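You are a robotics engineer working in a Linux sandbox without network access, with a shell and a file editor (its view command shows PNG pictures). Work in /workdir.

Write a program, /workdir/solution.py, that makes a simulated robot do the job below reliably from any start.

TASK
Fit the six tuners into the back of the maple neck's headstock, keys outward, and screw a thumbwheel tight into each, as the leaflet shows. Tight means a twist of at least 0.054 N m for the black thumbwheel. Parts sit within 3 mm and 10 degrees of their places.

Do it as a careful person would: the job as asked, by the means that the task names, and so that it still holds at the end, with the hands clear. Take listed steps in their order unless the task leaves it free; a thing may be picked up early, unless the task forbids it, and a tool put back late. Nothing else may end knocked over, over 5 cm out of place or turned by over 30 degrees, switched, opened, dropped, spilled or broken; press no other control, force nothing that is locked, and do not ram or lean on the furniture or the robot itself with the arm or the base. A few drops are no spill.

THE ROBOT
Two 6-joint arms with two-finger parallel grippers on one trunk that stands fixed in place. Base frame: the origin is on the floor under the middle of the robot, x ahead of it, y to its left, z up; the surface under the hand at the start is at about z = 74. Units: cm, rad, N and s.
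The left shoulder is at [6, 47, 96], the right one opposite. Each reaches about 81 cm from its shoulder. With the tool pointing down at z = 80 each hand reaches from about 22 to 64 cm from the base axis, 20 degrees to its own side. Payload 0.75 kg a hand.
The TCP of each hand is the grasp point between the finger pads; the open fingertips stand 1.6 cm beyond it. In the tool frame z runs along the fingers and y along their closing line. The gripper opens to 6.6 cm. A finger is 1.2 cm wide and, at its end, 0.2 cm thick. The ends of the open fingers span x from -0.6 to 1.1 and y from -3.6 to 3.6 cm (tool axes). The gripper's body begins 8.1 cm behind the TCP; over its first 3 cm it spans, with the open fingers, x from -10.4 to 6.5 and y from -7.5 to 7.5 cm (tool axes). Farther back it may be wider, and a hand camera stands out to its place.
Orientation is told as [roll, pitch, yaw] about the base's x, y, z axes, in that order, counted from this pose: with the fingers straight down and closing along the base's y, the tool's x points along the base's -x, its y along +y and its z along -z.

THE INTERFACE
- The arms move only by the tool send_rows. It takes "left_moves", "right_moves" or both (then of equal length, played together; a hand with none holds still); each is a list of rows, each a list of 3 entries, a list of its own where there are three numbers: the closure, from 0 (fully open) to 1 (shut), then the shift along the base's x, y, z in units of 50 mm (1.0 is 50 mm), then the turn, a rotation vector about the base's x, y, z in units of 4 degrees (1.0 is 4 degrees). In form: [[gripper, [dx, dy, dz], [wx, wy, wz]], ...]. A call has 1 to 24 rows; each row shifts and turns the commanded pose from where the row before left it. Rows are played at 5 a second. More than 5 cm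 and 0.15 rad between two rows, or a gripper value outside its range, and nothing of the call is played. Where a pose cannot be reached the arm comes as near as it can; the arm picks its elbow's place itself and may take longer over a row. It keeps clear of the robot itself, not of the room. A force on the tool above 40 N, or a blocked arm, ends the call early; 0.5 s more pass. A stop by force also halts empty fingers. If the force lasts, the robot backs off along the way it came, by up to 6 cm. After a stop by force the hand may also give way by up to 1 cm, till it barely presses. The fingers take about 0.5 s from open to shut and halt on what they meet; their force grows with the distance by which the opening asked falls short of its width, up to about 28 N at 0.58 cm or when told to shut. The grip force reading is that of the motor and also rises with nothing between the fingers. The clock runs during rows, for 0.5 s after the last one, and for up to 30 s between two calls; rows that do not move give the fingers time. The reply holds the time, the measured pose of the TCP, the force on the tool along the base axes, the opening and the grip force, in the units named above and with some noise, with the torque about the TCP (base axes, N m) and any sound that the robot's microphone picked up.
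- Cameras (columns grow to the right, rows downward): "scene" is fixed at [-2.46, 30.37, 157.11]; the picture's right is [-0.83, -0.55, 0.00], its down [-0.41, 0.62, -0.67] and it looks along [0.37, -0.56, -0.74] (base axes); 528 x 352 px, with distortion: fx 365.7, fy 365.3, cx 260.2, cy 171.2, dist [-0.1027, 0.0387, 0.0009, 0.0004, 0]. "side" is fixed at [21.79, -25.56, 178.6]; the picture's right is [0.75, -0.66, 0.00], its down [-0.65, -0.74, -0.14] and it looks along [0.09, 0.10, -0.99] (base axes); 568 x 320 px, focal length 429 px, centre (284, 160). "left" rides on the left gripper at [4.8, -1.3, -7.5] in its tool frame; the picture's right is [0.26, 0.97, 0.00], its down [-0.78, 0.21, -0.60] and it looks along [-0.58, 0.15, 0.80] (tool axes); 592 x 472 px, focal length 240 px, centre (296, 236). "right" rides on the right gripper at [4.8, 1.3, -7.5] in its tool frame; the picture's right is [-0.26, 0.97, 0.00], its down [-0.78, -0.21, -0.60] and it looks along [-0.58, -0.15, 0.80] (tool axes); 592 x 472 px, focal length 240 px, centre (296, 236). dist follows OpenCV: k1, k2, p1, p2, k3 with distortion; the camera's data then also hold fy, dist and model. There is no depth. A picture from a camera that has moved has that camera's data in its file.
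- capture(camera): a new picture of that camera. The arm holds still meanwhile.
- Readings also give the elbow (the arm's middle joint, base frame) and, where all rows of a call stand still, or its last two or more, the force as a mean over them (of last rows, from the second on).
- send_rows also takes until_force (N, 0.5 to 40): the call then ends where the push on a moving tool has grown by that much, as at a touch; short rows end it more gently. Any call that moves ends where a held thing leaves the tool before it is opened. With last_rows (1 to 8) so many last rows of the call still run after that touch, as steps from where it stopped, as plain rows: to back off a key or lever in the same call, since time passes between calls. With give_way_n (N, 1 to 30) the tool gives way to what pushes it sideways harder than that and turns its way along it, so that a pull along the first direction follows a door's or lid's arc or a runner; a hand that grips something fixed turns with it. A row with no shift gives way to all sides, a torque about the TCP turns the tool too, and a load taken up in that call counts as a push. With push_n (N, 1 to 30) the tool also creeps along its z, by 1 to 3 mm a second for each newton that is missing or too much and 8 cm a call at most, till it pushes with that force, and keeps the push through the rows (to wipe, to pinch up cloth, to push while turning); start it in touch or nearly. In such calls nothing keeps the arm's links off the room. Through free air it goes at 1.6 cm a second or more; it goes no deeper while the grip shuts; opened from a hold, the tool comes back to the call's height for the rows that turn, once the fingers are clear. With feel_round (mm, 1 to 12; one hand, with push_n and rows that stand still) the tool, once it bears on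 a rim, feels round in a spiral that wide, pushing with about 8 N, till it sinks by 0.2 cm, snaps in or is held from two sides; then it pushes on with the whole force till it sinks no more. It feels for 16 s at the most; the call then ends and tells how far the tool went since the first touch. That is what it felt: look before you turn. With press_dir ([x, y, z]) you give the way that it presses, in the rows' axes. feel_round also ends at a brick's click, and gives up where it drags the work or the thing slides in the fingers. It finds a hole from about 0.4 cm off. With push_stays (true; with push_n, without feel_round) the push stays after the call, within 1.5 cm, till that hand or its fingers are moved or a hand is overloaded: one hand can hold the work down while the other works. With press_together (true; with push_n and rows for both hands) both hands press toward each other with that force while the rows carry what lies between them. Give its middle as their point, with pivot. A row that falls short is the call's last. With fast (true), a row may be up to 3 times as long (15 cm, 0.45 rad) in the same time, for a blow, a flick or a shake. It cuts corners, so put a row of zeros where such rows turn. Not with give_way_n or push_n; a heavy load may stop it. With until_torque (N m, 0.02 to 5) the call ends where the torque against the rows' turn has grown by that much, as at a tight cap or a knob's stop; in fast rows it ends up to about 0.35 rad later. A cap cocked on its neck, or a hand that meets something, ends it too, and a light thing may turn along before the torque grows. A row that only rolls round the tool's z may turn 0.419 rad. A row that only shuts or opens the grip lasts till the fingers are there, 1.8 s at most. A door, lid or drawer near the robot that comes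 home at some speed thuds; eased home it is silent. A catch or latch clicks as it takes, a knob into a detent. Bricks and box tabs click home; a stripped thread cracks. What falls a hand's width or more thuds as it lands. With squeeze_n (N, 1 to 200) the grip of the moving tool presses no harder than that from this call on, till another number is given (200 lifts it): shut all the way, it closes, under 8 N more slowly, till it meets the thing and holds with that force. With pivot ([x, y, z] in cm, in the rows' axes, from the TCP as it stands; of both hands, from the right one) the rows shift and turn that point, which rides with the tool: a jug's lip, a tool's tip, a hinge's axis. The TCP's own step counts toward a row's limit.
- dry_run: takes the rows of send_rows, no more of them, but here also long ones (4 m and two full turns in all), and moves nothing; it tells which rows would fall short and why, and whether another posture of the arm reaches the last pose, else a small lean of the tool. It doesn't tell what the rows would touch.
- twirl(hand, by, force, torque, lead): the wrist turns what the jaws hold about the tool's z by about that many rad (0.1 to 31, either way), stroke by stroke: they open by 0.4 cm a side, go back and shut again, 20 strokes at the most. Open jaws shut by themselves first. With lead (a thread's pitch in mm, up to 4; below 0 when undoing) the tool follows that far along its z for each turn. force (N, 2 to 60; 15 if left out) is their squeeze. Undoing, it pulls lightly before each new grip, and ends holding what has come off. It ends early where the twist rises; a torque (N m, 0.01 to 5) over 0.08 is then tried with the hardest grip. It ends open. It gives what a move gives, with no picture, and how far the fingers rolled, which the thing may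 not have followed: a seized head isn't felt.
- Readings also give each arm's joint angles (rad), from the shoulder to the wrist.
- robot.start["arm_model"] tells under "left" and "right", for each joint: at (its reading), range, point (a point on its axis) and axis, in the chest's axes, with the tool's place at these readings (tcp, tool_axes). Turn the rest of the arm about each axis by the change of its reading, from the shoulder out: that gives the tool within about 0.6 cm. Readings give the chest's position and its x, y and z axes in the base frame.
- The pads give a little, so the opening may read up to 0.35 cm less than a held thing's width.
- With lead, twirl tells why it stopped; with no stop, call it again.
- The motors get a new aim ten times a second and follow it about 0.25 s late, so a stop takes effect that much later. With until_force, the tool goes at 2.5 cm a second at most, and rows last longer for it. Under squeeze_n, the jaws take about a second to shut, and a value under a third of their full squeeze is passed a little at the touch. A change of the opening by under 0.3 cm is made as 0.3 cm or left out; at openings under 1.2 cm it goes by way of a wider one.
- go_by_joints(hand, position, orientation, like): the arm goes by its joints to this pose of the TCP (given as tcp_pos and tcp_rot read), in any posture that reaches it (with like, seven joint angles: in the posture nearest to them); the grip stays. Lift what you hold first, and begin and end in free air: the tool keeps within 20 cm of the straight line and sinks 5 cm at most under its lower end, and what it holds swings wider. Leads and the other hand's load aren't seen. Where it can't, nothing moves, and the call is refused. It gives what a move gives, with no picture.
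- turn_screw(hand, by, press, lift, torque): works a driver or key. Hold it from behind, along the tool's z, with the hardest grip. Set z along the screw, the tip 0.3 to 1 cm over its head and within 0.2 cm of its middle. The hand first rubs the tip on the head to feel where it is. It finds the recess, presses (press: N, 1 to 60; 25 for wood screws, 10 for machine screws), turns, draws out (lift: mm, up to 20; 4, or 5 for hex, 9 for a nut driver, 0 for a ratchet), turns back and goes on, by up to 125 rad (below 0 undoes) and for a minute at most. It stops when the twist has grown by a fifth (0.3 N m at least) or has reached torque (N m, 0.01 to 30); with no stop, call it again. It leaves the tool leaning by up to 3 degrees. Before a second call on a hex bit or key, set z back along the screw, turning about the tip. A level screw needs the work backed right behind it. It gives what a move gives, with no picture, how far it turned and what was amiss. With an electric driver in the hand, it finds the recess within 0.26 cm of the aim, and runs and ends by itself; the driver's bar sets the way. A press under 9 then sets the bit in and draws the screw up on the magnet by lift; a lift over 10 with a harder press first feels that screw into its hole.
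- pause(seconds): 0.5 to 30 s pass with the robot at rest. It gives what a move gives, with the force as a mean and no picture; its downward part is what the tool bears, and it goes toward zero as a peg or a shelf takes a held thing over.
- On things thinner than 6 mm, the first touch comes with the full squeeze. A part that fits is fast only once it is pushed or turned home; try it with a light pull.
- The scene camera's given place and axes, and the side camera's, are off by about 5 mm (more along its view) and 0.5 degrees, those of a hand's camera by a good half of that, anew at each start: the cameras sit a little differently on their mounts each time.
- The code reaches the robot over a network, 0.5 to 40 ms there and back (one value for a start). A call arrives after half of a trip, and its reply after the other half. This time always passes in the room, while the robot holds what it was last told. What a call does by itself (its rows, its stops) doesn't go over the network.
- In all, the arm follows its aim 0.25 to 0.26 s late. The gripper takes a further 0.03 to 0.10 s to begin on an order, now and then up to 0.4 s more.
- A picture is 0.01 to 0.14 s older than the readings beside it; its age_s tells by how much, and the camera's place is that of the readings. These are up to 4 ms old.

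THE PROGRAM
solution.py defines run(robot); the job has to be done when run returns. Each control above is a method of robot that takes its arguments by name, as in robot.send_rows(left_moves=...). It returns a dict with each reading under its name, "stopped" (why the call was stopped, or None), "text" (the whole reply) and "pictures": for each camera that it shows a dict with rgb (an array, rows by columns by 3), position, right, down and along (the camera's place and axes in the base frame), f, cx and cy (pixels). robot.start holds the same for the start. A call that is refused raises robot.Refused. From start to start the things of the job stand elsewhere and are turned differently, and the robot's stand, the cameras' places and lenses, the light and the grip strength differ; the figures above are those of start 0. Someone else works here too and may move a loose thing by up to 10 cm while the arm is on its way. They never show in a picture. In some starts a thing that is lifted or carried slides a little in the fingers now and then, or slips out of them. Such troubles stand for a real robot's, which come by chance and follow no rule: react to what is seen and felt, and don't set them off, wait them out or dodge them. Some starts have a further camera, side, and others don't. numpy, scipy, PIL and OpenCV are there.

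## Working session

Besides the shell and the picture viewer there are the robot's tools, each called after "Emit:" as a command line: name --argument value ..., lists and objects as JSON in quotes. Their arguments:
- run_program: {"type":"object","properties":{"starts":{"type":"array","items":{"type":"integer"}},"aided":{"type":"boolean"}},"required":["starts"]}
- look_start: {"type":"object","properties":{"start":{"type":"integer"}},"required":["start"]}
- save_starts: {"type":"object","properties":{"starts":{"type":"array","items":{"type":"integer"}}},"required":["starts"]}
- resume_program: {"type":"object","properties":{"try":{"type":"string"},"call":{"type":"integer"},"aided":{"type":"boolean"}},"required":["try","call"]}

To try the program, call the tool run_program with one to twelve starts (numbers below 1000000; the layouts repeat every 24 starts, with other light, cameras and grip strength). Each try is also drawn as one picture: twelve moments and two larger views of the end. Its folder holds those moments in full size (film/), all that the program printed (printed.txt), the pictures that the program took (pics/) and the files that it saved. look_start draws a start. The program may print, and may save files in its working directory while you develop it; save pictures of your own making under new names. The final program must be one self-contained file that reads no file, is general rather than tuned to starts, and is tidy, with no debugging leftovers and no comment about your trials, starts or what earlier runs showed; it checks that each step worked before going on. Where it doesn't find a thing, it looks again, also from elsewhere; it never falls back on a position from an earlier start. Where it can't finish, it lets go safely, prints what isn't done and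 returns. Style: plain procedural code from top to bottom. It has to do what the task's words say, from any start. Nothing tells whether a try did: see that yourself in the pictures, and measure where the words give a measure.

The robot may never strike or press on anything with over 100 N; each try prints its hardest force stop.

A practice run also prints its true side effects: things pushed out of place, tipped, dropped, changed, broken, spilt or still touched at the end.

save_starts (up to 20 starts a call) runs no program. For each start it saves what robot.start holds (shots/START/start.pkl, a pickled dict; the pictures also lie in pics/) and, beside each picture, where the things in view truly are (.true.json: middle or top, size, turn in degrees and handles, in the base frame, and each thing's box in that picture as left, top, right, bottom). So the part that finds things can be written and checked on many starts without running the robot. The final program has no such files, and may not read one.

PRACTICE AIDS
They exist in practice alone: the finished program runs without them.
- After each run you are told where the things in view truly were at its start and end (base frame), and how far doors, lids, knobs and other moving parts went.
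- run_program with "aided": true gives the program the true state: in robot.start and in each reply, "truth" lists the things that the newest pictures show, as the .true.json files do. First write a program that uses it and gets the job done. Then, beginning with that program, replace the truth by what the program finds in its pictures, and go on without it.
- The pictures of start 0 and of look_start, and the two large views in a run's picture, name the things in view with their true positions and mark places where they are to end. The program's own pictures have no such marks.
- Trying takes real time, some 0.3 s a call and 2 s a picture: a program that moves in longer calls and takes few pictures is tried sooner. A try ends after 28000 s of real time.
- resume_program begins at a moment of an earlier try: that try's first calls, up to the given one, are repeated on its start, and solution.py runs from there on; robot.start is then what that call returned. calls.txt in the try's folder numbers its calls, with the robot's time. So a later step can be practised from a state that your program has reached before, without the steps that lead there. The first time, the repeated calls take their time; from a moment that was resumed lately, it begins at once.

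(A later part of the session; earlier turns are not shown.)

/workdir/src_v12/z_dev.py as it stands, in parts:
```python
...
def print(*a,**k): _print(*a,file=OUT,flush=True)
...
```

View /workdir/runs/063_start434/film.png

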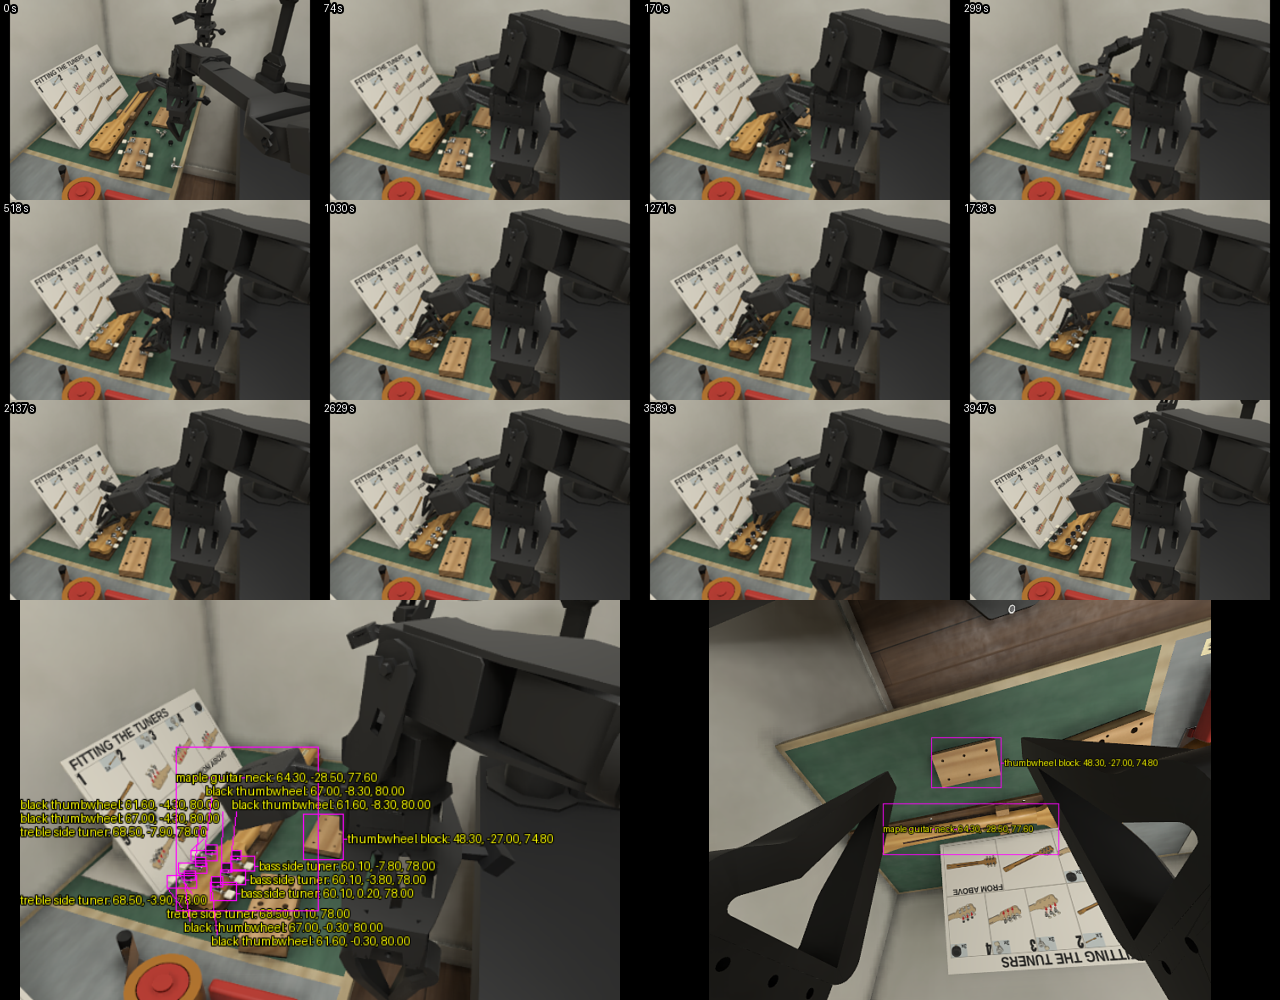

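Emit:
run_program --starts '[443,444,445,446,447,448,449,450,452,453,454,455]'

```text
start 443: the program ran to its end; ended at 2613 s after 1260 calls; force stops 0; side effects: none; picture: runs/064_start443/film.png
truly, at the start (base frame, cm): treble side tuner middle [40.2, -2.5, 76.6], turned -100.0 degrees; treble side tuner middle [39.3, -7.9, 76.6], turned -100.0 degrees; treble side tuner middle [38.3, -13.3, 76.6], turned -100.0 degrees; bass side tuner middle [41.9, 6.2, 75.3], turned 8.0 degrees; bass side tuner middle [32.0, -6.6, 76.6], turned -100.0 degrees; bass side tuner middle [31.1, -12.0, 76.6], turned -100.0 degrees; black thumbwheel middle [44.5, -16.8, 74.8], turned -118.0 degrees; black thumbwheel middle [46.0, -22.1, 74.8], turned -132.0 degrees; black thumbwheel middle [42.4, -41.3, 74.8], turned -20.0 degrees; black thumbwheel middle [46.5, -35.3, 74.8], turned 156.0 degrees; black thumbwheel middle [44.9, -26.8, 74.8], turned -88.0 degrees; black thumbwheel middle [30.5, -33.8, 74.8], turned 51.0 degrees; tuner block middle [35.6, -7.4, 75.6], turned -100.0 degrees; red tape gun middle [45.7, 19.4, 76.9], turned 2.0 degrees; thumbwheel block middle [38.3, -27.0, 74.8], turned -90.0 degrees; maple guitar neck middle [54.3, -29.2, 77.6], turned -90.0 degrees
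truly, at the end (base frame, cm): treble side tuner middle [58.5, -4.0, 78.0], turned -94.0 degrees; treble side tuner middle [58.5, 0.0, 78.0], turned -94.0 degrees; treble side tuner middle [58.5, -8.0, 78.0], turned -94.0 degrees; bass side tuner middle [50.2, -7.8, 78.0], turned -94.0 degrees; bass side tuner middle [50.2, -3.8, 78.0], turned -94.0 degrees; bass side tuner middle [50.2, 0.2, 78.0], turned -94.0 degrees; black thumbwheel middle [57.0, -0.3, 80.0], turned -56.0 degrees; black thumbwheel middle [57.0, -4.3, 80.0], turned -80.0 degrees; black thumbwheel middle [51.6, -4.3, 80.0], turned 53.0 degrees; black thumbwheel middle [57.0, -8.3, 80.0], turned -141.0 degrees; black thumbwheel middle [51.6, -0.3, 80.0], turned -51.0 degrees; black thumbwheel middle [51.6, -8.3, 80.0], turned 88.0 degrees; thumbwheel block middle [38.3, -27.0, 74.8], turned -90.0 degrees; maple guitar neck middle [54.3, -28.6, 77.6], turned -90.0 degrees; brown carton right bottom flap middle [34.8, 39.0, 74.4], turned to -0.0 degrees (shut 90.0, open 0.0); brown carton back bottom flap middle [34.4, 42.5, 75.1], turned to 0.0 degrees (shut 90.0, open 0.0)
truly, parts that move: brown carton right bottom flap turns from 90 (shut) to 0 (open) degrees: -0 at the start, -0 to -0 on the way, -0 at the end; brown carton back bottom flap turns from 90 (shut) to 0 (open) degrees: 0 at the start, 0 to 0 on the way, 0 at the end; brown carton right wall turns from 90 (shut) to 0 (open) degrees: 2 at the start, 2 to 2 on the way, 2 at the end

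start 444: the program ran to its end; ended at 2889 s after 1489 calls; force stops 1, the hardest at 40 N; side effects: none; picture: runs/064_start444/film.png
truly, at the start (base frame, cm): treble side tuner middle [45.1, 6.9, 75.3], turned -3.0 degrees; treble side tuner middle [40.5, -5.5, 76.6], turned -90.0 degrees; treble side tuner middle [40.5, -11.0, 76.6], turned -90.0 degrees; bass side tuner middle [35.5, 6.5, 75.3], turned -29.0 degrees; bass side tuner middle [33.1, -5.5, 76.6], turned -90.0 degrees; bass side tuner middle [36.5, -17.4, 74.8], turned -36.0 degrees; black thumbwheel middle [29.2, -15.6, 74.8], turned 91.0 degrees; black thumbwheel middle [39.2, -40.6, 74.8], turned -168.0 degrees; black thumbwheel middle [33.5, -37.0, 74.8], turned 86.0 degrees; black thumbwheel middle [46.5, -37.2, 74.8], turned -167.0 degrees; black thumbwheel middle [28.6, -25.0, 74.8], turned -161.0 degrees; black thumbwheel middle [46.1, -28.7, 74.8], turned 65.0 degrees; thumbwheel block middle [38.3, -27.0, 74.8], turned -90.0 degrees; maple guitar neck middle [54.3, -29.2, 77.6], turned -90.0 degrees; tuner block middle [36.8, -5.7, 75.6], turned -90.0 degrees; red tape gun middle [45.7, 19.4, 76.9], turned 2.0 degrees
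truly, at the end (base frame, cm): treble side tuner middle [58.6, -7.9, 78.0], turned -94.0 degrees; treble side tuner middle [58.6, 0.1, 78.0], turned -94.0 degrees; treble side tuner middle [58.6, -3.9, 78.0], turned -94.0 degrees; bass side tuner middle [50.2, -3.7, 78.0], turned -94.0 degrees; bass side tuner middle [50.2, 0.3, 78.0], turned -94.0 degrees; bass side tuner middle [50.2, -7.7, 78.0], turned -94.0 degrees; black thumbwheel middle [57.1, -4.3, 80.0], turned 18.0 degrees; black thumbwheel middle [51.7, -4.3, 80.0], turned -23.0 degrees; black thumbwheel middle [51.7, -0.3, 80.0], turned 180.0 degrees; black thumbwheel middle [57.1, -0.2, 80.0], turned -47.0 degrees; black thumbwheel middle [57.1, -8.3, 80.0], turned 114.0 degrees; black thumbwheel middle [51.7, -8.3, 80.0], turned 109.0 degrees; thumbwheel block middle [38.3, -27.0, 74.8], turned -90.0 degrees; maple guitar neck middle [54.3, -28.5, 77.6], turned -90.0 degrees; brown carton right bottom flap middle [34.8, 39.0, 74.4], turned to -0.0 degrees (shut 90.0, open 0.0); brown carton back bottom flap middle [34.4, 42.5, 75.1], turned to 0.0 degrees (shut 90.0, open 0.0)
truly, parts that move: brown carton right bottom flap turns from 90 (shut) to 0 (open) degrees: -0 at the start, -0 to -0 on the way, -0 at the end; brown carton back bottom flap turns from 90 (shut) to 0 (open) degrees: 0 at the start, 0 to 0 on the way, 0 at the end; brown carton right wall turns from 90 (shut) to 0 (open) degrees: 2 at the start, 2 to 2 on the way, 2 at the end

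start 445: the program ran to its end; ended at 2785 s after 1400 calls; force stops 1, the hardest at 40 N; side effects: none; picture: runs/064_start445/film.png
truly, at the start (base frame, cm): treble side tuner middle [44.5, 4.1, 76.6], turned -96.0 degrees; treble side tuner middle [43.9, -1.4, 76.6], turned -96.0 degrees; treble side tuner middle [43.3, -6.9, 76.6], turned -96.0 degrees; bass side tuner middle [37.2, 4.9, 76.6], turned -96.0 degrees; bass side tuner middle [36.6, -0.6, 76.6], turned -96.0 degrees; bass side tuner middle [36.0, -6.1, 76.6], turned -96.0 degrees; black thumbwheel middle [46.3, -24.8, 74.8], turned 157.0 degrees; black thumbwheel middle [41.0, -49.0, 74.8], turned 150.0 degrees; black thumbwheel middle [30.5, -44.6, 74.8], turned 21.0 degrees; black thumbwheel middle [30.5, -14.4, 74.8], turned 82.0 degrees; black thumbwheel middle [46.2, -29.9, 74.8], turned 152.0 degrees; black thumbwheel middle [28.5, -33.1, 74.8], turned 7.0 degrees; tuner block middle [40.2, -1.2, 75.6], turned -96.0 degrees; maple guitar neck middle [54.3, -29.2, 77.6], turned -90.0 degrees; thumbwheel block middle [38.3, -27.0, 74.8], turned -90.0 degrees; red tape gun middle [45.7, 19.4, 76.9], turned 2.0 degrees
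truly, at the end (base frame, cm): treble side tuner middle [58.6, -3.4, 78.0], turned -93.0 degrees; treble side tuner middle [58.6, 0.6, 78.0], turned -94.0 degrees; treble side tuner middle [58.6, -7.4, 78.0], turned -93.0 degrees; bass side tuner middle [50.2, -3.2, 78.0], turned -94.0 degrees; bass side tuner middle [50.2, 0.8, 78.0], turned -94.0 degrees; bass side tuner middle [50.2, -7.2, 78.0], turned -94.0 degrees; black thumbwheel middle [57.1, 0.3, 80.0], turned -136.0 degrees; black thumbwheel middle [57.1, -7.7, 80.0], turned -100.0 degrees; black thumbwheel middle [51.7, -3.7, 80.0], turned 105.0 degrees; black thumbwheel middle [51.7, -7.7, 80.0], turned 56.0 degrees; black thumbwheel middle [57.1, -3.7, 80.0], turned -139.0 degrees; black thumbwheel middle [51.7, 0.3, 80.0], turned -60.0 degrees; thumbwheel block middle [38.3, -27.0, 74.8], turned -90.0 degrees; maple guitar neck middle [54.3, -28.0, 77.6], turned -90.0 degrees; brown carton right bottom flap middle [34.8, 39.0, 74.4], turned to -0.0 degrees (shut 90.0, open 0.0); brown carton back bottom flap middle [34.4, 42.5, 75.1], turned to 0.0 degrees (shut 90.0, open 0.0)
truly, parts that move: brown carton right bottom flap turns from 90 (shut) to 0 (open) degrees: -0 at the start, -0 to -0 on the way, -0 at the end; brown carton back bottom flap turns from 90 (shut) to 0 (open) degrees: 0 at the start, 0 to 0 on the way, 0 at the end; brown carton right wall turns from 90 (shut) to 0 (open) degrees: 2 at the start, 2 to 2 on the way, 2 at the end

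start 446: the program ran to its end; ended at 2700 s after 1303 calls; force stops 0; side effects: none; picture: runs/064_start446/film.png
truly, at the start (base frame, cm): treble side tuner middle [42.3, 0.4, 75.3], turned 52.0 degrees; treble side tuner middle [40.5, -5.5, 76.6], turned -90.0 degrees; treble side tuner middle [31.3, -16.7, 75.3], turned -105.0 degrees; bass side tuner middle [42.3, 7.7, 75.3], turned 169.0 degrees; bass side tuner middle [33.1, -5.5, 76.6], turned -90.0 degrees; bass side tuner middle [33.1, -11.0, 76.6], turned -90.0 degrees; black thumbwheel middle [45.3, -15.8, 74.8], turned -118.0 degrees; black thumbwheel middle [40.0, -20.1, 75.6], turned -81.0 degrees; black thumbwheel middle [47.0, -35.1, 74.8], turned 38.0 degrees; black thumbwheel middle [29.1, -22.5, 74.8], turned 142.0 degrees; black thumbwheel middle [43.1, -40.3, 74.8], turned 122.0 degrees; black thumbwheel middle [37.0, -40.3, 74.8], turned -92.0 degrees; tuner block middle [36.8, -5.8, 75.6], turned -90.0 degrees; red tape gun middle [45.7, 19.4, 76.9], turned 2.0 degrees; thumbwheel block middle [38.3, -27.0, 74.8], turned -90.0 degrees; maple guitar neck middle [54.3, -29.2, 77.6], turned -90.0 degrees
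truly, at the end (base frame, cm): treble side tuner middle [58.6, -7.6, 78.0], turned -94.0 degrees; treble side tuner middle [58.6, 0.4, 78.0], turned -92.0 degrees; treble side tuner middle [58.6, -3.6, 78.0], turned -93.0 degrees; bass side tuner middle [50.2, -7.4, 78.0], turned -94.0 degrees; bass side tuner middle [50.3, 0.6, 78.0], turned -94.0 degrees; bass side tuner middle [50.3, -3.4, 78.0], turned -94.0 degrees; black thumbwheel middle [57.1, -8.0, 80.0], turned -130.0 degrees; black thumbwheel middle [51.7, -8.0, 80.0], turned 92.0 degrees; black thumbwheel middle [57.1, -4.0, 80.0], turned 117.0 degrees; black thumbwheel middle [51.7, 0.0, 80.0], turned -173.0 degrees; black thumbwheel middle [57.1, 0.0, 80.0], turned 76.0 degrees; black thumbwheel middle [51.7, -4.0, 80.0], turned -136.0 degrees; thumbwheel block middle [38.3, -27.1, 74.8], turned -90.0 degrees; brown carton right bottom flap middle [34.8, 39.0, 74.4], turned to -0.0 degrees (shut 90.0, open 0.0); maple guitar neck middle [54.3, -28.2, 77.6], turned -90.0 degrees; brown carton back bottom flap middle [34.4, 42.5, 75.1], turned to 0.0 degrees (shut 90.0, open 0.0)
truly, parts that move: brown carton right bottom flap turns from 90 (shut) to 0 (open) degrees: -0 at the start, -0 to -0 on the way, -0 at the end; brown carton back bottom flap turns from 90 (shut) to 0 (open) degrees: 0 at the start, 0 to 0 on the way, 0 at the end; brown carton right wall turns from 90 (shut) to 0 (open) degrees: 2 at the start, 2 to 2 on the way, 2 at the end

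start 447: the program ran to its end; ended at 2707 s after 1308 calls; force stops 0; side effects: none; picture: runs/064_start447/film.png
truly, at the start (base frame, cm): treble side tuner middle [37.8, 4.6, 75.3], turned 176.0 degrees; treble side tuner middle [42.3, -5.2, 76.6], turned -88.0 degrees; treble side tuner middle [42.5, -10.7, 76.6], turned -88.0 degrees; bass side tuner middle [34.8, 0.0, 76.6], turned -88.0 degrees; bass side tuner middle [35.0, -5.5, 76.6], turned -88.0 degrees; bass side tuner middle [35.2, -11.0, 76.6], turned -88.0 degrees; black thumbwheel middle [43.0, -21.3, 74.9], turned -25.0 degrees; black thumbwheel middle [40.2, -40.1, 74.8], turned 91.0 degrees; black thumbwheel middle [33.2, -38.8, 74.8], turned -100.0 degrees; black thumbwheel middle [29.4, -5.9, 74.8], turned 54.0 degrees; black thumbwheel middle [28.5, -15.2, 74.8], turned 3.0 degrees; black thumbwheel middle [30.0, -19.6, 74.8], turned -57.0 degrees; maple guitar neck middle [54.3, -29.2, 77.6], turned -90.0 degrees; thumbwheel block middle [39.1, -28.2, 74.8], turned -111.0 degrees; tuner block middle [38.7, -5.6, 75.6], turned -88.0 degrees; red tape gun middle [45.7, 19.4, 76.9], turned 2.0 degrees
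truly, at the end (base frame, cm): treble side tuner middle [58.4, -7.7, 78.0], turned -93.0 degrees; treble side tuner middle [58.4, -3.7, 78.0], turned -93.0 degrees; treble side tuner middle [58.5, 0.3, 78.0], turned -94.0 degrees; bass side tuner middle [50.1, -7.5, 78.0], turned -94.0 degrees; bass side tuner middle [50.1, -3.6, 78.0], turned -94.0 degrees; bass side tuner middle [50.1, 0.4, 78.0], turned -94.0 degrees; black thumbwheel middle [51.5, -8.1, 80.0], turned -1.0 degrees; black thumbwheel middle [57.0, -0.1, 80.0], turned -150.0 degrees; black thumbwheel middle [51.6, -4.1, 80.0], turned -165.0 degrees; black thumbwheel middle [56.9, -4.1, 80.0], turned -2.0 degrees; black thumbwheel middle [56.9, -8.1, 80.0], turned -81.0 degrees; black thumbwheel middle [51.6, -0.1, 80.0], turned -151.0 degrees; maple guitar neck middle [54.2, -28.3, 77.6], turned -90.0 degrees; thumbwheel block middle [39.1, -28.2, 74.8], turned -111.0 degrees; brown carton right bottom flap middle [34.8, 39.0, 74.4], turned to -0.0 degrees (shut 90.0, open 0.0); brown carton back bottom flap middle [34.4, 42.5, 75.1], turned to 0.0 degrees (shut 90.0, open 0.0)
truly, parts that move: brown carton right bottom flap turns from 90 (shut) to 0 (open) degrees: -0 at the start, -0 to -0 on the way, -0 at the end; brown carton back bottom flap turns from 90 (shut) to 0 (open) degrees: 0 at the start, 0 to 0 on the way, 0 at the end; brown carton right wall turns from 90 (shut) to 0 (open) degrees: 2 at the start, 2 to 2 on the way, 2 at the end

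start 448: the program ran to its end; ended at 2637 s after 1370 calls; force stops 0; side effects: none; picture: runs/064_start448/film.png
truly, at the start (base frame, cm): treble side tuner middle [41.6, 3.0, 76.6], turned -69.0 degrees; treble side tuner middle [43.6, -2.1, 76.6], turned -69.0 degrees; treble side tuner middle [45.5, -7.2, 76.6], turned -69.0 degrees; bass side tuner middle [34.7, 0.3, 76.6], turned -69.0 degrees; bass side tuner middle [36.7, -4.8, 76.6], turned -69.0 degrees; bass side tuner middle [38.7, -9.9, 76.6], turned -69.0 degrees; black thumbwheel middle [29.3, -26.8, 74.8], turned -71.0 degrees; black thumbwheel middle [33.1, -17.1, 74.8], turned 41.0 degrees; black thumbwheel middle [45.1, -23.3, 74.8], turned 152.0 degrees; black thumbwheel middle [45.5, -34.7, 74.8], turned -112.0 degrees; black thumbwheel middle [45.3, -45.4, 74.8], turned -42.0 degrees; black thumbwheel middle [46.0, -27.2, 74.8], turned 174.0 degrees; tuner block middle [40.2, -3.6, 75.6], turned -69.0 degrees; red tape gun middle [45.7, 19.4, 76.9], turned 2.0 degrees; maple guitar neck middle [54.3, -29.2, 77.6], turned -90.0 degrees; thumbwheel block middle [38.3, -27.0, 74.8], turned -90.0 degrees
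truly, at the end (base frame, cm): treble side tuner middle [58.6, 0.3, 78.0], turned -94.0 degrees; treble side tuner middle [58.6, -7.7, 78.0], turned -93.0 degrees; treble side tuner middle [58.6, -3.7, 78.0], turned -93.0 degrees; bass side tuner middle [50.3, 0.5, 78.0], turned -94.0 degrees; bass side tuner middle [50.2, -7.5, 78.0], turned -95.0 degrees; bass side tuner middle [50.3, -3.5, 78.0], turned -94.0 degrees; black thumbwheel middle [51.7, -8.1, 80.0], turned -79.0 degrees; black thumbwheel middle [51.7, -4.1, 80.0], turned 48.0 degrees; black thumbwheel middle [57.1, -4.1, 80.0], turned -150.0 degrees; black thumbwheel middle [51.7, -0.1, 80.0], turned -46.0 degrees; black thumbwheel middle [57.1, -0.1, 80.0], turned 67.0 degrees; black thumbwheel middle [57.1, -8.1, 80.0], turned -158.0 degrees; maple guitar neck middle [54.3, -28.3, 77.6], turned -90.0 degrees; thumbwheel block middle [38.3, -27.0, 74.8], turned -90.0 degrees; brown carton right bottom flap middle [34.8, 39.0, 74.4], turned to -0.0 degrees (shut 90.0, open 0.0); brown carton back bottom flap middle [34.4, 42.5, 75.1], turned to 0.0 degrees (shut 90.0, open 0.0)
truly, parts that move: brown carton right bottom flap turns from 90 (shut) to 0 (open) degrees: -0 at the start, -0 to -0 on the way, -0 at the end; brown carton back bottom flap turns from 90 (shut) to 0 (open) degrees: 0 at the start, 0 to 0 on the way, 0 at the end

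start 449: the program ran to its end; ended at 2714 s after 1368 calls; force stops 0; side effects: none; picture: runs/064_start449/film.png
truly, at the start (base frame, cm): treble side tuner middle [38.7, -3.1, 76.6], turned -103.0 degrees; treble side tuner middle [37.4, -8.5, 76.6], turned -103.0 degrees; treble side tuner middle [36.1, -13.8, 76.6], turned -103.0 degrees; bass side tuner middle [32.4, 4.9, 75.3], turned -81.0 degrees; bass side tuner middle [30.2, -6.7, 76.6], turned -103.0 degrees; bass side tuner middle [28.9, -12.1, 76.6], turned -103.0 degrees; black thumbwheel middle [42.7, -19.5, 74.8], turned -36.0 degrees; black thumbwheel middle [33.6, -39.4, 74.8], turned 125.0 degrees; black thumbwheel middle [46.2, -15.0, 74.8], turned -95.0 degrees; black thumbwheel middle [29.0, -26.0, 74.8], turned 79.0 degrees; black thumbwheel middle [38.4, -39.7, 74.8], turned -57.0 degrees; black thumbwheel middle [45.0, -38.7, 74.8], turned 62.0 degrees; tuner block middle [33.8, -7.8, 75.6], turned -103.0 degrees; red tape gun middle [45.7, 19.4, 76.9], turned 2.0 degrees; thumbwheel block middle [38.3, -27.0, 74.8], turned -90.0 degrees; maple guitar neck middle [54.3, -29.2, 77.6], turned -90.0 degrees
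truly, at the end (base frame, cm): treble side tuner middle [58.4, -4.3, 78.0], turned -93.0 degrees; treble side tuner middle [58.4, -8.3, 78.0], turned -94.0 degrees; treble side tuner middle [58.4, -0.3, 78.0], turned -94.0 degrees; bass side tuner middle [50.1, -8.2, 78.0], turned -94.0 degrees; bass side tuner middle [50.1, -4.2, 78.0], turned -94.0 degrees; bass side tuner middle [50.1, -0.2, 78.0], turned -94.0 degrees; black thumbwheel middle [51.5, -4.7, 80.0], turned -79.0 degrees; black thumbwheel middle [51.5, -0.7, 80.0], turned 49.0 degrees; black thumbwheel middle [56.9, -0.7, 80.0], turned -17.0 degrees; black thumbwheel middle [56.9, -8.7, 80.0], turned -4.0 degrees; black thumbwheel middle [56.9, -4.7, 80.0], turned -113.0 degrees; black thumbwheel middle [51.5, -8.7, 80.0], turned 156.0 degrees; thumbwheel block middle [38.2, -27.1, 74.8], turned -90.0 degrees; tuner block middle [33.7, -7.8, 75.6], turned -103.0 degrees; brown carton right bottom flap middle [34.8, 39.0, 74.4], turned to -0.0 degrees (shut 90.0, open 0.0); maple guitar neck middle [54.2, -28.9, 77.6], turned -90.0 degrees
truly, parts that move: brown carton right bottom flap turns from 90 (shut) to 0 (open) degrees: -0 at the start, -0 to -0 on the way, -0 at the end; brown carton back bottom flap turns from 90 (shut) to 0 (open) degrees: 0 at the start, 0 to 0 on the way, 0 at the end; brown carton right wall turns from 90 (shut) to 0 (open) degrees: 2 at the start, 2 to 2 on the way, 2 at the end

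start 450: the program ran to its end; ended at 2524 s after 1266 calls; force stops 1, the hardest at 40 N; side effects: none; picture: runs/064_start450/film.png
truly, at the start (base frame, cm): treble side tuner middle [40.5, 0.0, 76.6], turned -90.0 degrees; treble side tuner middle [40.5, -5.5, 76.6], turned -90.0 degrees; treble side tuner middle [30.1, -17.5, 75.3], turned 16.0 degrees; bass side tuner middle [37.8, 7.1, 75.3], turned -118.0 degrees; bass side tuner middle [33.1, -5.5, 76.6], turned -90.0 degrees; bass side tuner middle [33.1, -11.0, 76.6], turned -90.0 degrees; black thumbwheel middle [46.3, -20.7, 74.8], turned -35.0 degrees; black thumbwheel middle [45.0, -27.4, 74.8], turned 127.0 degrees; black thumbwheel middle [43.5, -15.8, 74.8], turned -73.0 degrees; black thumbwheel middle [26.3, -35.5, 74.8], turned 128.0 degrees; black thumbwheel middle [30.6, -25.0, 74.8], turned -146.0 degrees; black thumbwheel middle [39.1, -40.2, 74.8], turned -113.0 degrees; thumbwheel block middle [38.3, -27.0, 74.8], turned -90.0 degrees; tuner block middle [36.8, -5.7, 75.6], turned -90.0 degrees; maple guitar neck middle [54.3, -29.2, 77.6], turned -90.0 degrees; red tape gun middle [45.7, 19.4, 76.9], turned 2.0 degrees
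truly, at the end (base frame, cm): treble side tuner middle [58.6, -0.1, 78.0], turned -94.0 degrees; treble side tuner middle [58.6, -4.1, 78.0], turned -93.0 degrees; treble side tuner middle [58.6, -8.1, 78.0], turned -94.0 degrees; bass side tuner middle [50.2, -7.9, 78.0], turned -94.0 degrees; bass side tuner middle [50.3, -3.9, 78.0], turned -94.0 degrees; bass side tuner middle [50.3, 0.1, 78.0], turned -94.0 degrees; black thumbwheel middle [57.1, -4.5, 80.0], turned 11.0 degrees; black thumbwheel middle [57.1, -8.5, 80.0], turned 167.0 degrees; black thumbwheel middle [57.1, -0.4, 80.0], turned -129.0 degrees; black thumbwheel middle [51.7, -8.5, 80.0], turned -10.0 degrees; black thumbwheel middle [51.7, -4.5, 80.0], turned -51.0 degrees; black thumbwheel middle [51.7, -0.5, 80.0], turned 4.0 degrees; thumbwheel block middle [38.3, -27.0, 74.8], turned -90.0 degrees; maple guitar neck middle [54.3, -28.7, 77.6], turned -90.0 degrees; tuner block middle [36.8, -6.1, 75.6], turned -91.0 degrees; brown carton right bottom flap middle [34.8, 39.0, 74.4], turned to -0.0 degrees (shut 90.0, open 0.0)
truly, parts that move: brown carton right bottom flap turns from 90 (shut) to 0 (open) degrees: -0 at the start, -0 to -0 on the way, -0 at the end; brown carton back bottom flap turns from 90 (shut) to 0 (open) degrees: 0 at the start, 0 to 0 on the way, 0 at the end

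start 452: the program ran to its end; ended at 2610 s after 1310 calls; force stops 0; side effects: none; picture: runs/064_start452/film.png
truly, at the start (base frame, cm): treble side tuner middle [45.1, 1.9, 75.3], turned -116.0 degrees; treble side tuner middle [40.5, -5.5, 76.6], turned -90.0 degrees; treble side tuner middle [40.5, -11.0, 76.6], turned -90.0 degrees; bass side tuner middle [38.7, 6.6, 75.3], turned -81.0 degrees; bass side tuner middle [33.1, -5.5, 76.6], turned -90.0 degrees; bass side tuner middle [33.1, -11.0, 76.6], turned -90.0 degrees; black thumbwheel middle [29.6, -15.7, 74.8], turned 35.0 degrees; black thumbwheel middle [45.6, -19.8, 74.8], turned 5.0 degrees; black thumbwheel middle [47.0, -41.7, 74.8], turned 100.0 degrees; black thumbwheel middle [29.3, -20.1, 74.8], turned 104.0 degrees; black thumbwheel middle [33.1, -37.9, 74.8], turned -43.0 degrees; black thumbwheel middle [40.1, -39.8, 74.8], turned 106.0 degrees; tuner block middle [36.8, -5.8, 75.6], turned -90.0 degrees; thumbwheel block middle [38.3, -27.0, 74.8], turned -90.0 degrees; red tape gun middle [45.7, 19.4, 76.9], turned 2.0 degrees; maple guitar neck middle [54.3, -29.2, 77.6], turned -90.0 degrees
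truly, at the end (base frame, cm): treble side tuner middle [58.5, -7.4, 78.0], turned -94.0 degrees; treble side tuner middle [58.5, 0.6, 78.0], turned -94.0 degrees; treble side tuner middle [58.5, -3.4, 78.0], turned -93.0 degrees; bass side tuner middle [50.2, -7.2, 78.0], turned -94.0 degrees; bass side tuner middle [50.2, 0.8, 78.0], turned -94.0 degrees; bass side tuner middle [50.1, -3.2, 78.0], turned -94.0 degrees; black thumbwheel middle [51.6, 0.2, 80.0], turned 80.0 degrees; black thumbwheel middle [51.6, -7.8, 80.0], turned -8.0 degrees; black thumbwheel middle [57.0, -3.8, 80.0], turned -170.0 degrees; black thumbwheel middle [57.0, -7.7, 80.0], turned 140.0 degrees; black thumbwheel middle [51.6, -3.7, 80.0], turned -115.0 degrees; black thumbwheel middle [57.0, 0.3, 80.0], turned -147.0 degrees; thumbwheel block middle [38.3, -27.0, 74.8], turned -90.0 degrees; maple guitar neck middle [54.3, -28.0, 77.6], turned -90.0 degrees; brown carton right bottom flap middle [34.8, 39.0, 74.4], turned to -0.0 degrees (shut 90.0, open 0.0); brown carton back bottom flap middle [34.4, 42.5, 75.1], turned to 0.0 degrees (shut 90.0, open 0.0)
truly, parts that move: brown carton right bottom flap turns from 90 (shut) to 0 (open) degrees: -0 at the start, -0 to -0 on the way, -0 at the end; brown carton back bottom flap turns from 90 (shut) to 0 (open) degrees: 0 at the start, 0 to 0 on the way, 0 at the end; brown carton right wall turns from 90 (shut) to 0 (open) degrees: 2 at the start, 2 to 2 on the way, 2 at the end

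start 453: the program ran to its end; ended at 3446 s after 2007 calls; force stops 0; side effects: none; picture: runs/064_start453/film.png
truly, at the start (base frame, cm): treble side tuner middle [34.5, 6.7, 75.3], turned -112.0 degrees; treble side tuner middle [40.5, -5.5, 76.6], turned -90.0 degrees; treble side tuner middle [40.5, -11.0, 76.6], turned -90.0 degrees; bass side tuner middle [27.0, 5.2, 75.3], turned -42.0 degrees; bass side tuner middle [33.1, -5.5, 76.6], turned -90.0 degrees; bass side tuner middle [33.1, -11.0, 76.6], turned -90.0 degrees; black thumbwheel middle [31.9, -22.2, 75.5], turned -108.0 degrees; black thumbwheel middle [29.6, -41.9, 74.8], turned -147.0 degrees; black thumbwheel middle [43.8, -47.9, 74.8], turned -82.0 degrees; black thumbwheel middle [28.4, -18.1, 74.8], turned -147.0 degrees; black thumbwheel middle [45.5, -26.9, 74.8], turned 141.0 degrees; black thumbwheel middle [45.5, -43.8, 74.8], turned -52.0 degrees; tuner block middle [36.8, -5.8, 75.6], turned -90.0 degrees; maple guitar neck middle [54.3, -29.2, 77.6], turned -90.0 degrees; thumbwheel block middle [36.2, -24.8, 74.8], turned -90.0 degrees; red tape gun middle [45.7, 19.4, 76.9], turned 2.0 degrees
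truly, at the end (base frame, cm): treble side tuner middle [58.5, -7.7, 78.0], turned -91.0 degrees; treble side tuner middle [58.5, 0.2, 78.0], turned -94.0 degrees; treble side tuner middle [58.5, -3.8, 78.0], turned -93.0 degrees; bass side tuner middle [50.2, -7.7, 78.0], turned -90.0 degrees; bass side tuner middle [50.2, 0.4, 78.0], turned -94.0 degrees; bass side tuner middle [50.2, -3.6, 78.0], turned -94.0 degrees; black thumbwheel middle [51.7, -8.1, 80.9], turned -24.0 degrees; black thumbwheel middle [51.6, -0.2, 80.0], turned -41.0 degrees; black thumbwheel middle [57.0, -4.2, 80.0], turned 44.0 degrees; black thumbwheel middle [57.1, -8.2, 80.0], turned 127.0 degrees; black thumbwheel middle [57.0, -0.1, 80.0], turned -142.0 degrees; black thumbwheel middle [51.6, -4.2, 80.0], turned -9.0 degrees; maple guitar neck middle [54.3, -28.4, 77.6], turned -90.0 degrees; thumbwheel block middle [36.3, -24.6, 74.8], turned -91.0 degrees; brown carton right bottom flap middle [34.8, 39.0, 74.4], turned to -0.0 degrees (shut 90.0, open 0.0); brown carton back bottom flap middle [34.4, 42.5, 75.1], turned to 0.0 degrees (shut 90.0, open 0.0)
truly, parts that move: brown carton right bottom flap turns from 90 (shut) to 0 (open) degrees: -0 at the start, -0 to -0 on the way, -0 at the end; brown carton back bottom flap turns from 90 (shut) to 0 (open) degrees: 0 at the start, 0 to 0 on the way, 0 at the end; brown carton right wall turns from 90 (shut) to 0 (open) degrees: 2 at the start, 2 to 2 on the way, 2 at the end
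Not done: no tight thumbwheel in the near side, hole 1 from the nut.

start 454: the program ran to its end; ended at 2510 s after 1258 calls; force stops 0; side effects: none; picture: runs/064_start454/film.png
truly, at the start (base frame, cm): treble side tuner middle [40.2, 3.5, 76.6], turned -102.0 degrees; treble side tuner middle [39.1, -1.9, 76.6], turned -102.0 degrees; treble side tuner middle [37.9, -7.2, 76.6], turned -102.0 degrees; bass side tuner middle [33.0, 5.1, 76.6], turned -102.0 degrees; bass side tuner middle [31.9, -0.3, 76.6], turned -102.0 degrees; bass side tuner middle [30.7, -5.7, 76.6], turned -102.0 degrees; black thumbwheel middle [30.0, -31.0, 74.8], turned 178.0 degrees; black thumbwheel middle [30.1, -35.0, 74.8], turned 159.0 degrees; black thumbwheel middle [41.4, -48.1, 74.8], turned 12.0 degrees; black thumbwheel middle [46.0, -36.9, 74.8], turned -41.0 degrees; black thumbwheel middle [46.8, -46.7, 74.8], turned -110.0 degrees; black thumbwheel middle [28.2, -22.7, 74.8], turned -44.0 degrees; tuner block middle [35.4, -1.3, 75.6], turned -102.0 degrees; red tape gun middle [45.7, 19.4, 76.9], turned 2.0 degrees; thumbwheel block middle [38.3, -27.0, 74.8], turned -90.0 degrees; maple guitar neck middle [54.3, -29.2, 77.6], turned -90.0 degrees
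truly, at the end (base frame, cm): treble side tuner middle [58.6, -3.7, 78.0], turned -93.0 degrees; treble side tuner middle [58.6, 0.3, 78.0], turned -94.0 degrees; treble side tuner middle [58.6, -7.7, 78.0], turned -94.0 degrees; bass side tuner middle [50.2, -7.5, 78.0], turned -94.0 degrees; bass side tuner middle [50.3, 0.5, 78.0], turned -94.0 degrees; bass side tuner middle [50.2, -3.5, 78.0], turned -94.0 degrees; black thumbwheel middle [51.7, -8.0, 80.0], turned -77.0 degrees; black thumbwheel middle [51.7, -4.0, 80.0], turned 76.0 degrees; black thumbwheel middle [57.1, -8.0, 80.0], turned 119.0 degrees; black thumbwheel middle [57.1, 0.0, 80.0], turned 68.0 degrees; black thumbwheel middle [57.1, -4.0, 80.0], turned -11.0 degrees; black thumbwheel middle [51.7, 0.0, 80.0], turned -126.0 degrees; thumbwheel block middle [38.3, -27.0, 74.8], turned -90.0 degrees; brown carton right bottom flap middle [34.8, 39.0, 74.4], turned to -0.0 degrees (shut 90.0, open 0.0); brown carton back bottom flap middle [34.4, 42.5, 75.1], turned to 0.0 degrees (shut 90.0, open 0.0); maple guitar neck middle [54.3, -28.3, 77.6], turned -90.0 degrees
truly, parts that move: brown carton right bottom flap turns from 90 (shut) to 0 (open) degrees: -0 at the start, -0 to -0 on the way, -0 at the end; brown carton back bottom flap turns from 90 (shut) to 0 (open) degrees: 0 at the start, 0 to 0 on the way, 0 at the end

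start 455: the program ran to its end; ended at 2615 s after 1296 calls; force stops 0; side effects: none; picture: runs/064_start455/film.png
truly, at the start (base frame, cm): treble side tuner middle [44.1, -1.1, 76.6], turned -97.0 degrees; treble side tuner middle [43.5, -6.6, 76.6], turned -97.0 degrees; treble side tuner middle [42.8, -12.1, 76.6], turned -97.0 degrees; bass side tuner middle [37.9, 7.8, 75.3], turned -92.0 degrees; bass side tuner middle [36.2, -5.7, 76.6], turned -97.0 degrees; bass side tuner middle [35.5, -11.2, 76.6], turned -97.0 degrees; black thumbwheel middle [47.4, -34.2, 74.8], turned 96.0 degrees; black thumbwheel middle [46.4, -29.2, 74.8], turned 60.0 degrees; black thumbwheel middle [35.6, -42.4, 74.8], turned 53.0 degrees; black thumbwheel middle [31.3, -18.4, 74.8], turned -28.0 degrees; black thumbwheel middle [30.2, -25.2, 74.8], turned 61.0 degrees; black thumbwheel middle [38.4, -37.5, 74.8], turned -62.0 degrees; thumbwheel block middle [38.3, -27.0, 74.8], turned -90.0 degrees; maple guitar neck middle [54.3, -29.2, 77.6], turned -90.0 degrees; tuner block middle [39.8, -6.3, 75.6], turned -97.0 degrees; tuner leaflet middle [70.5, -23.4, 87.3], turned -90.0 degrees
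truly, at the end (base frame, cm): treble side tuner middle [58.6, 0.0, 78.0], turned -94.0 degrees; treble side tuner middle [58.6, -8.0, 78.0], turned -94.0 degrees; treble side tuner middle [58.6, -4.0, 78.0], turned -92.0 degrees; bass side tuner middle [50.2, -7.8, 78.0], turned -94.0 degrees; bass side tuner middle [50.3, 0.2, 78.0], turned -94.0 degrees; bass side tuner middle [50.3, -3.8, 78.0], turned -95.0 degrees; black thumbwheel middle [57.1, -8.4, 80.0], turned 153.0 degrees; black thumbwheel middle [57.1, -4.4, 80.0], turned 130.0 degrees; black thumbwheel middle [51.7, -8.4, 80.0], turned -170.0 degrees; black thumbwheel middle [57.1, -0.4, 80.0], turned 56.0 degrees; black thumbwheel middle [51.7, -4.4, 80.0], turned 128.0 degrees; black thumbwheel middle [51.7, -0.4, 80.0], turned 23.0 degrees; thumbwheel block middle [38.3, -27.0, 74.8], turned -90.0 degrees; maple guitar neck middle [54.3, -28.6, 77.6], turned -90.0 degrees; tuner block middle [39.6, -6.6, 75.6], turned -97.0 degrees; brown carton right bottom flap middle [34.8, 39.0, 74.4], turned to -0.0 degrees (shut 90.0, open 0.0)
truly, parts that move: brown carton right bottom flap turns from 90 (shut) to 0 (open) degrees: -0 at the start, -0 to -0 on the way, -0 at the end; brown carton back bottom flap turns from 90 (shut) to 0 (open) degrees: 0 at the start, 0 to 0 on the way, 0 at the end; brown carton right wall turns from 90 (shut) to 0 (open) degrees: 2 at the start, 2 to 2 on the way, 2 at the end
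```

```bash
cd /workdir && ls runs/064_start453/pics | wc -l && ls runs/064_start453/pics | tail -n 12 && python3 - <<'E'
c=[l.split() for l in open('runs/064_start453/calls.txt')]
s=''.join({'capture':'C','send_rows':'.','go_by_joints':'J'}[x[3]] for x in c)
for k in range(1000,len(s),100): print(k+1,c[k][1],s[k:k+100])
E
cat runs/064_start453/pics/$(ls runs/064_start453/pics | grep json | tail -n 1)
```

```text
1124
885_right.json
885_right.png
887_right.json
887_right.png
889_right.json
889_right.png
969_right.json
969_right.png
971_right.json
971_right.png
974_right.json
974_right.png
1001 2063.7 ...................................J............................C.C.C...............J...............
1101 2303.0 ..........C.C.C.C.C.C.C........J.C.C.C.C.C.C.C.C.C.C.C.C.C.C.C.C.C.C.C.C.C.C.C.C.C......C.C.......C.
1201 2454.5 ..C...........C..........J...C.C.C.C.C.C.C.C.C.C.C.C.C.C.C.C.C.C.C.C.C.C.C.C.C.C.C.C.C.C.C.C.C.C.C.C
1301 2570.0 .C.CJ.C.C.C.C.C...........C.C.C.C...........C.C.C.C...............C.J.C.......J...C.C.C.C.C.C.C.C.C.
1401 2698.2 C.C.C.C.C.C.C.C.C.C.C.C.C.C.C.C.C.C.C.C.C.C.C.C.C.C.C.C.CJ.C.C.C.C.C.C.C.C.C.C.C.C.C.C.C.C.C.C.C.C.C
1501 2823.1 .C.C.C.C.C.C.C.C.C.C.C.C.C.C.C.C.C.C.CJ.C.C.C.C.C.C.C.C.C.C.C.C.C.C.C.C.C.C.C.C.C.C.C.C.C.C.C.C.C.C.
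1601 2940.4 C.C.C.C.C.C.C.C.C.CJ.C.C.C.C.C.C.C.C.C.C.C.C.C.C.C.C.C.C.C.C.C.C.C.C.C.C.C.C.C.C.C.C.C.C.C.C.C.C.C.C
1701 3063.3 J.C.C.C.C.C.C.C.C.C.C.C.C.C.C.C.C.C.C.C.C.C.C.C.C.C.C.C.C.C.C.C.C.C.C.C.C.C.C.C.CJ.C.C.C.C.C.C.C.C.C
1801 3189.8 .C.C.C.C.C.C.C.C.C.C.C.C.C.C.C.C.C.C.C.C.C.C.C.C.C.C.C.C.C.C.CJ.C.C.C.C.C.C.C.C.C.C.C.C.C.C.C.C.C.C.
1901 3314.7 C.C.C.C.C.C.C.C.C.C.C.C.C.C.C.C.C.C.C.C.C.CJ.C.C.C.C.C.C.C.C.C.C.C.C.C.C.C.C.C.C.C.C.C.C.C.C.C.C.C.C
2001 3434.8 .C.C.C.
{"position": [51.61, -9.54, 90.47], "right": [-0.9484, 0.2839, 0.1409], "down": [0.253, 0.4104, 0.8761], "along": [0.1909, 0.8666, -0.4611], "f": 240.2, "cx": 296.0, "cy": 236.0, "age_s": 0.034}
```

View /workdir/runs/064_start453/film.png

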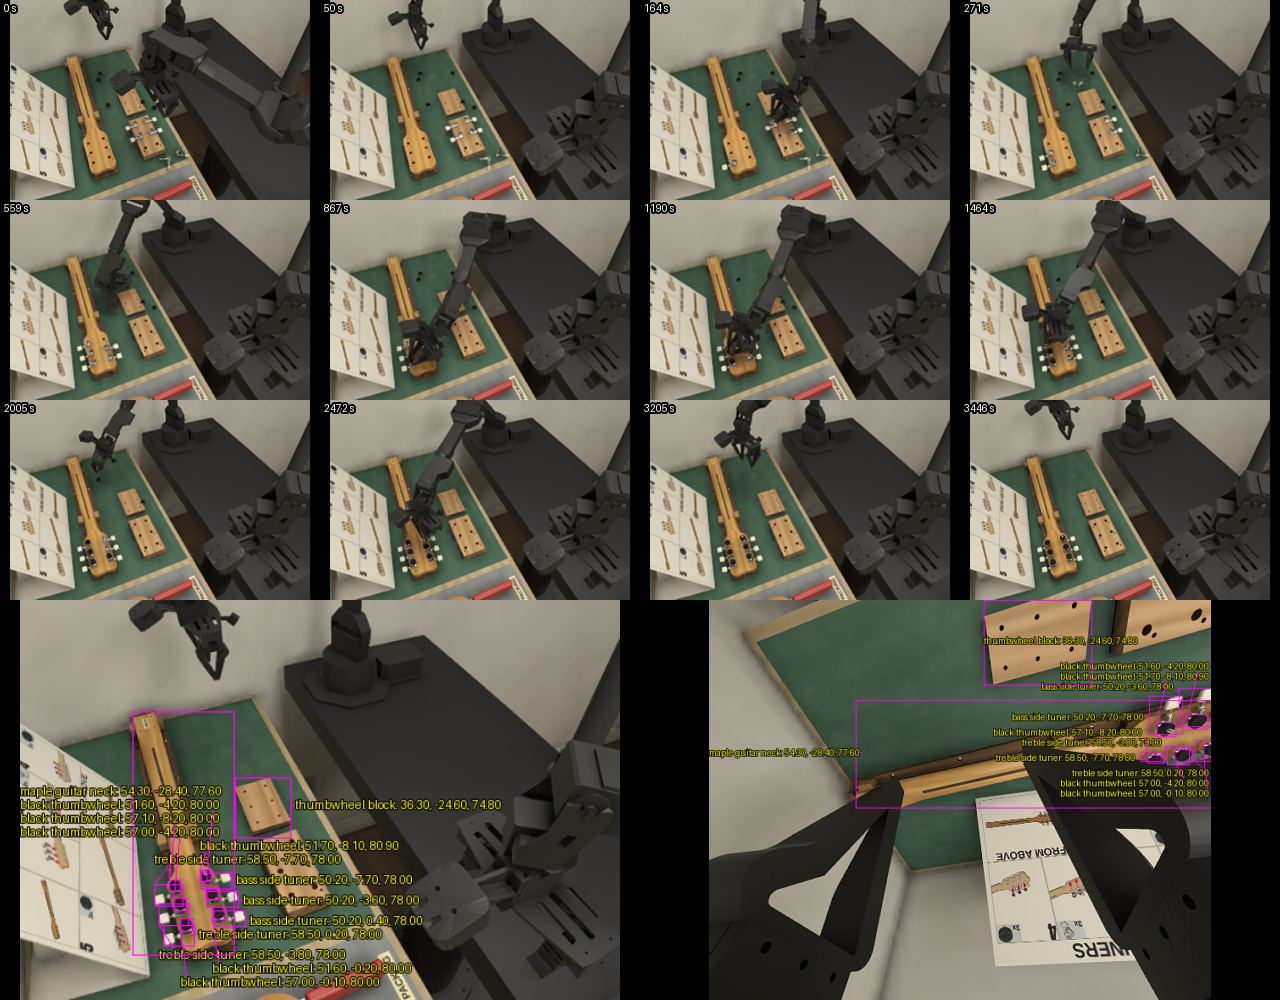

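```bash
cd /workdir && cat > t123.py <<'E'
import sys,glob,cv2,numpy as np,os
run=sys.argv[1];ns=list(map(int,sys.argv[2].split(',')))
F={int(os.path.basename(f).split('_')[0]):f for f in glob.glob(f'runs/{run}/pics/*_right.png')}
ims=[]
for n in ns:
    k=min(F,key=lambda k:abs(k-n));im=cv2.imread(F[k]);im=(255*(im/255.)**.7).astype(np.uint8)
    im=cv2.resize(im[90:390,150:450],None,fx=1.3,fy=1.3,interpolation=cv2.INTER_CUBIC);cv2.putText(im,str(k),(3,16),0,.6,(0,0,255),2);ims.append(im)
while len(ims)%4: ims.append(ims[0]*0)
cv2.imwrite('v/a.png',np.vstack([np.hstack(ims[k:k+4]) for k in range(0,len(ims),4)]))
E
ls runs/064_start453/pics | grep png | cut -d_ -f1 | sort -n | awk '$1>1100 && $1<1400' | tr '\n' ' '; python3 t123.py 064_start453 1123,1180,1189,1191,1199,1203,1215,1230,1232,1234,1326,1328
```

```text
1130 1132 1134 1177 1179 1181 1183 1185 1187 1189 1201 1203 1205 1207 1209 1211 1213 1215 1217 1219 1221 1223 1225 1227 1229 1231 1233 1235 1237 1239 1241 1243 1245 1247 1249 1256 1258 1266 1270 1282 1298 1300 1302 1304 1306 1308 1310 1312 1314 1316 1318 1320 1322 1324 1326 1328 1330 1332 1334 1336 1338 1340 1342 1344 1346 1348 1350 1352 1354 1356 1358 1360 1362 1364 1366 1368 1370 1372 1375 1377 1379 1381 1383 1396 1398 
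```

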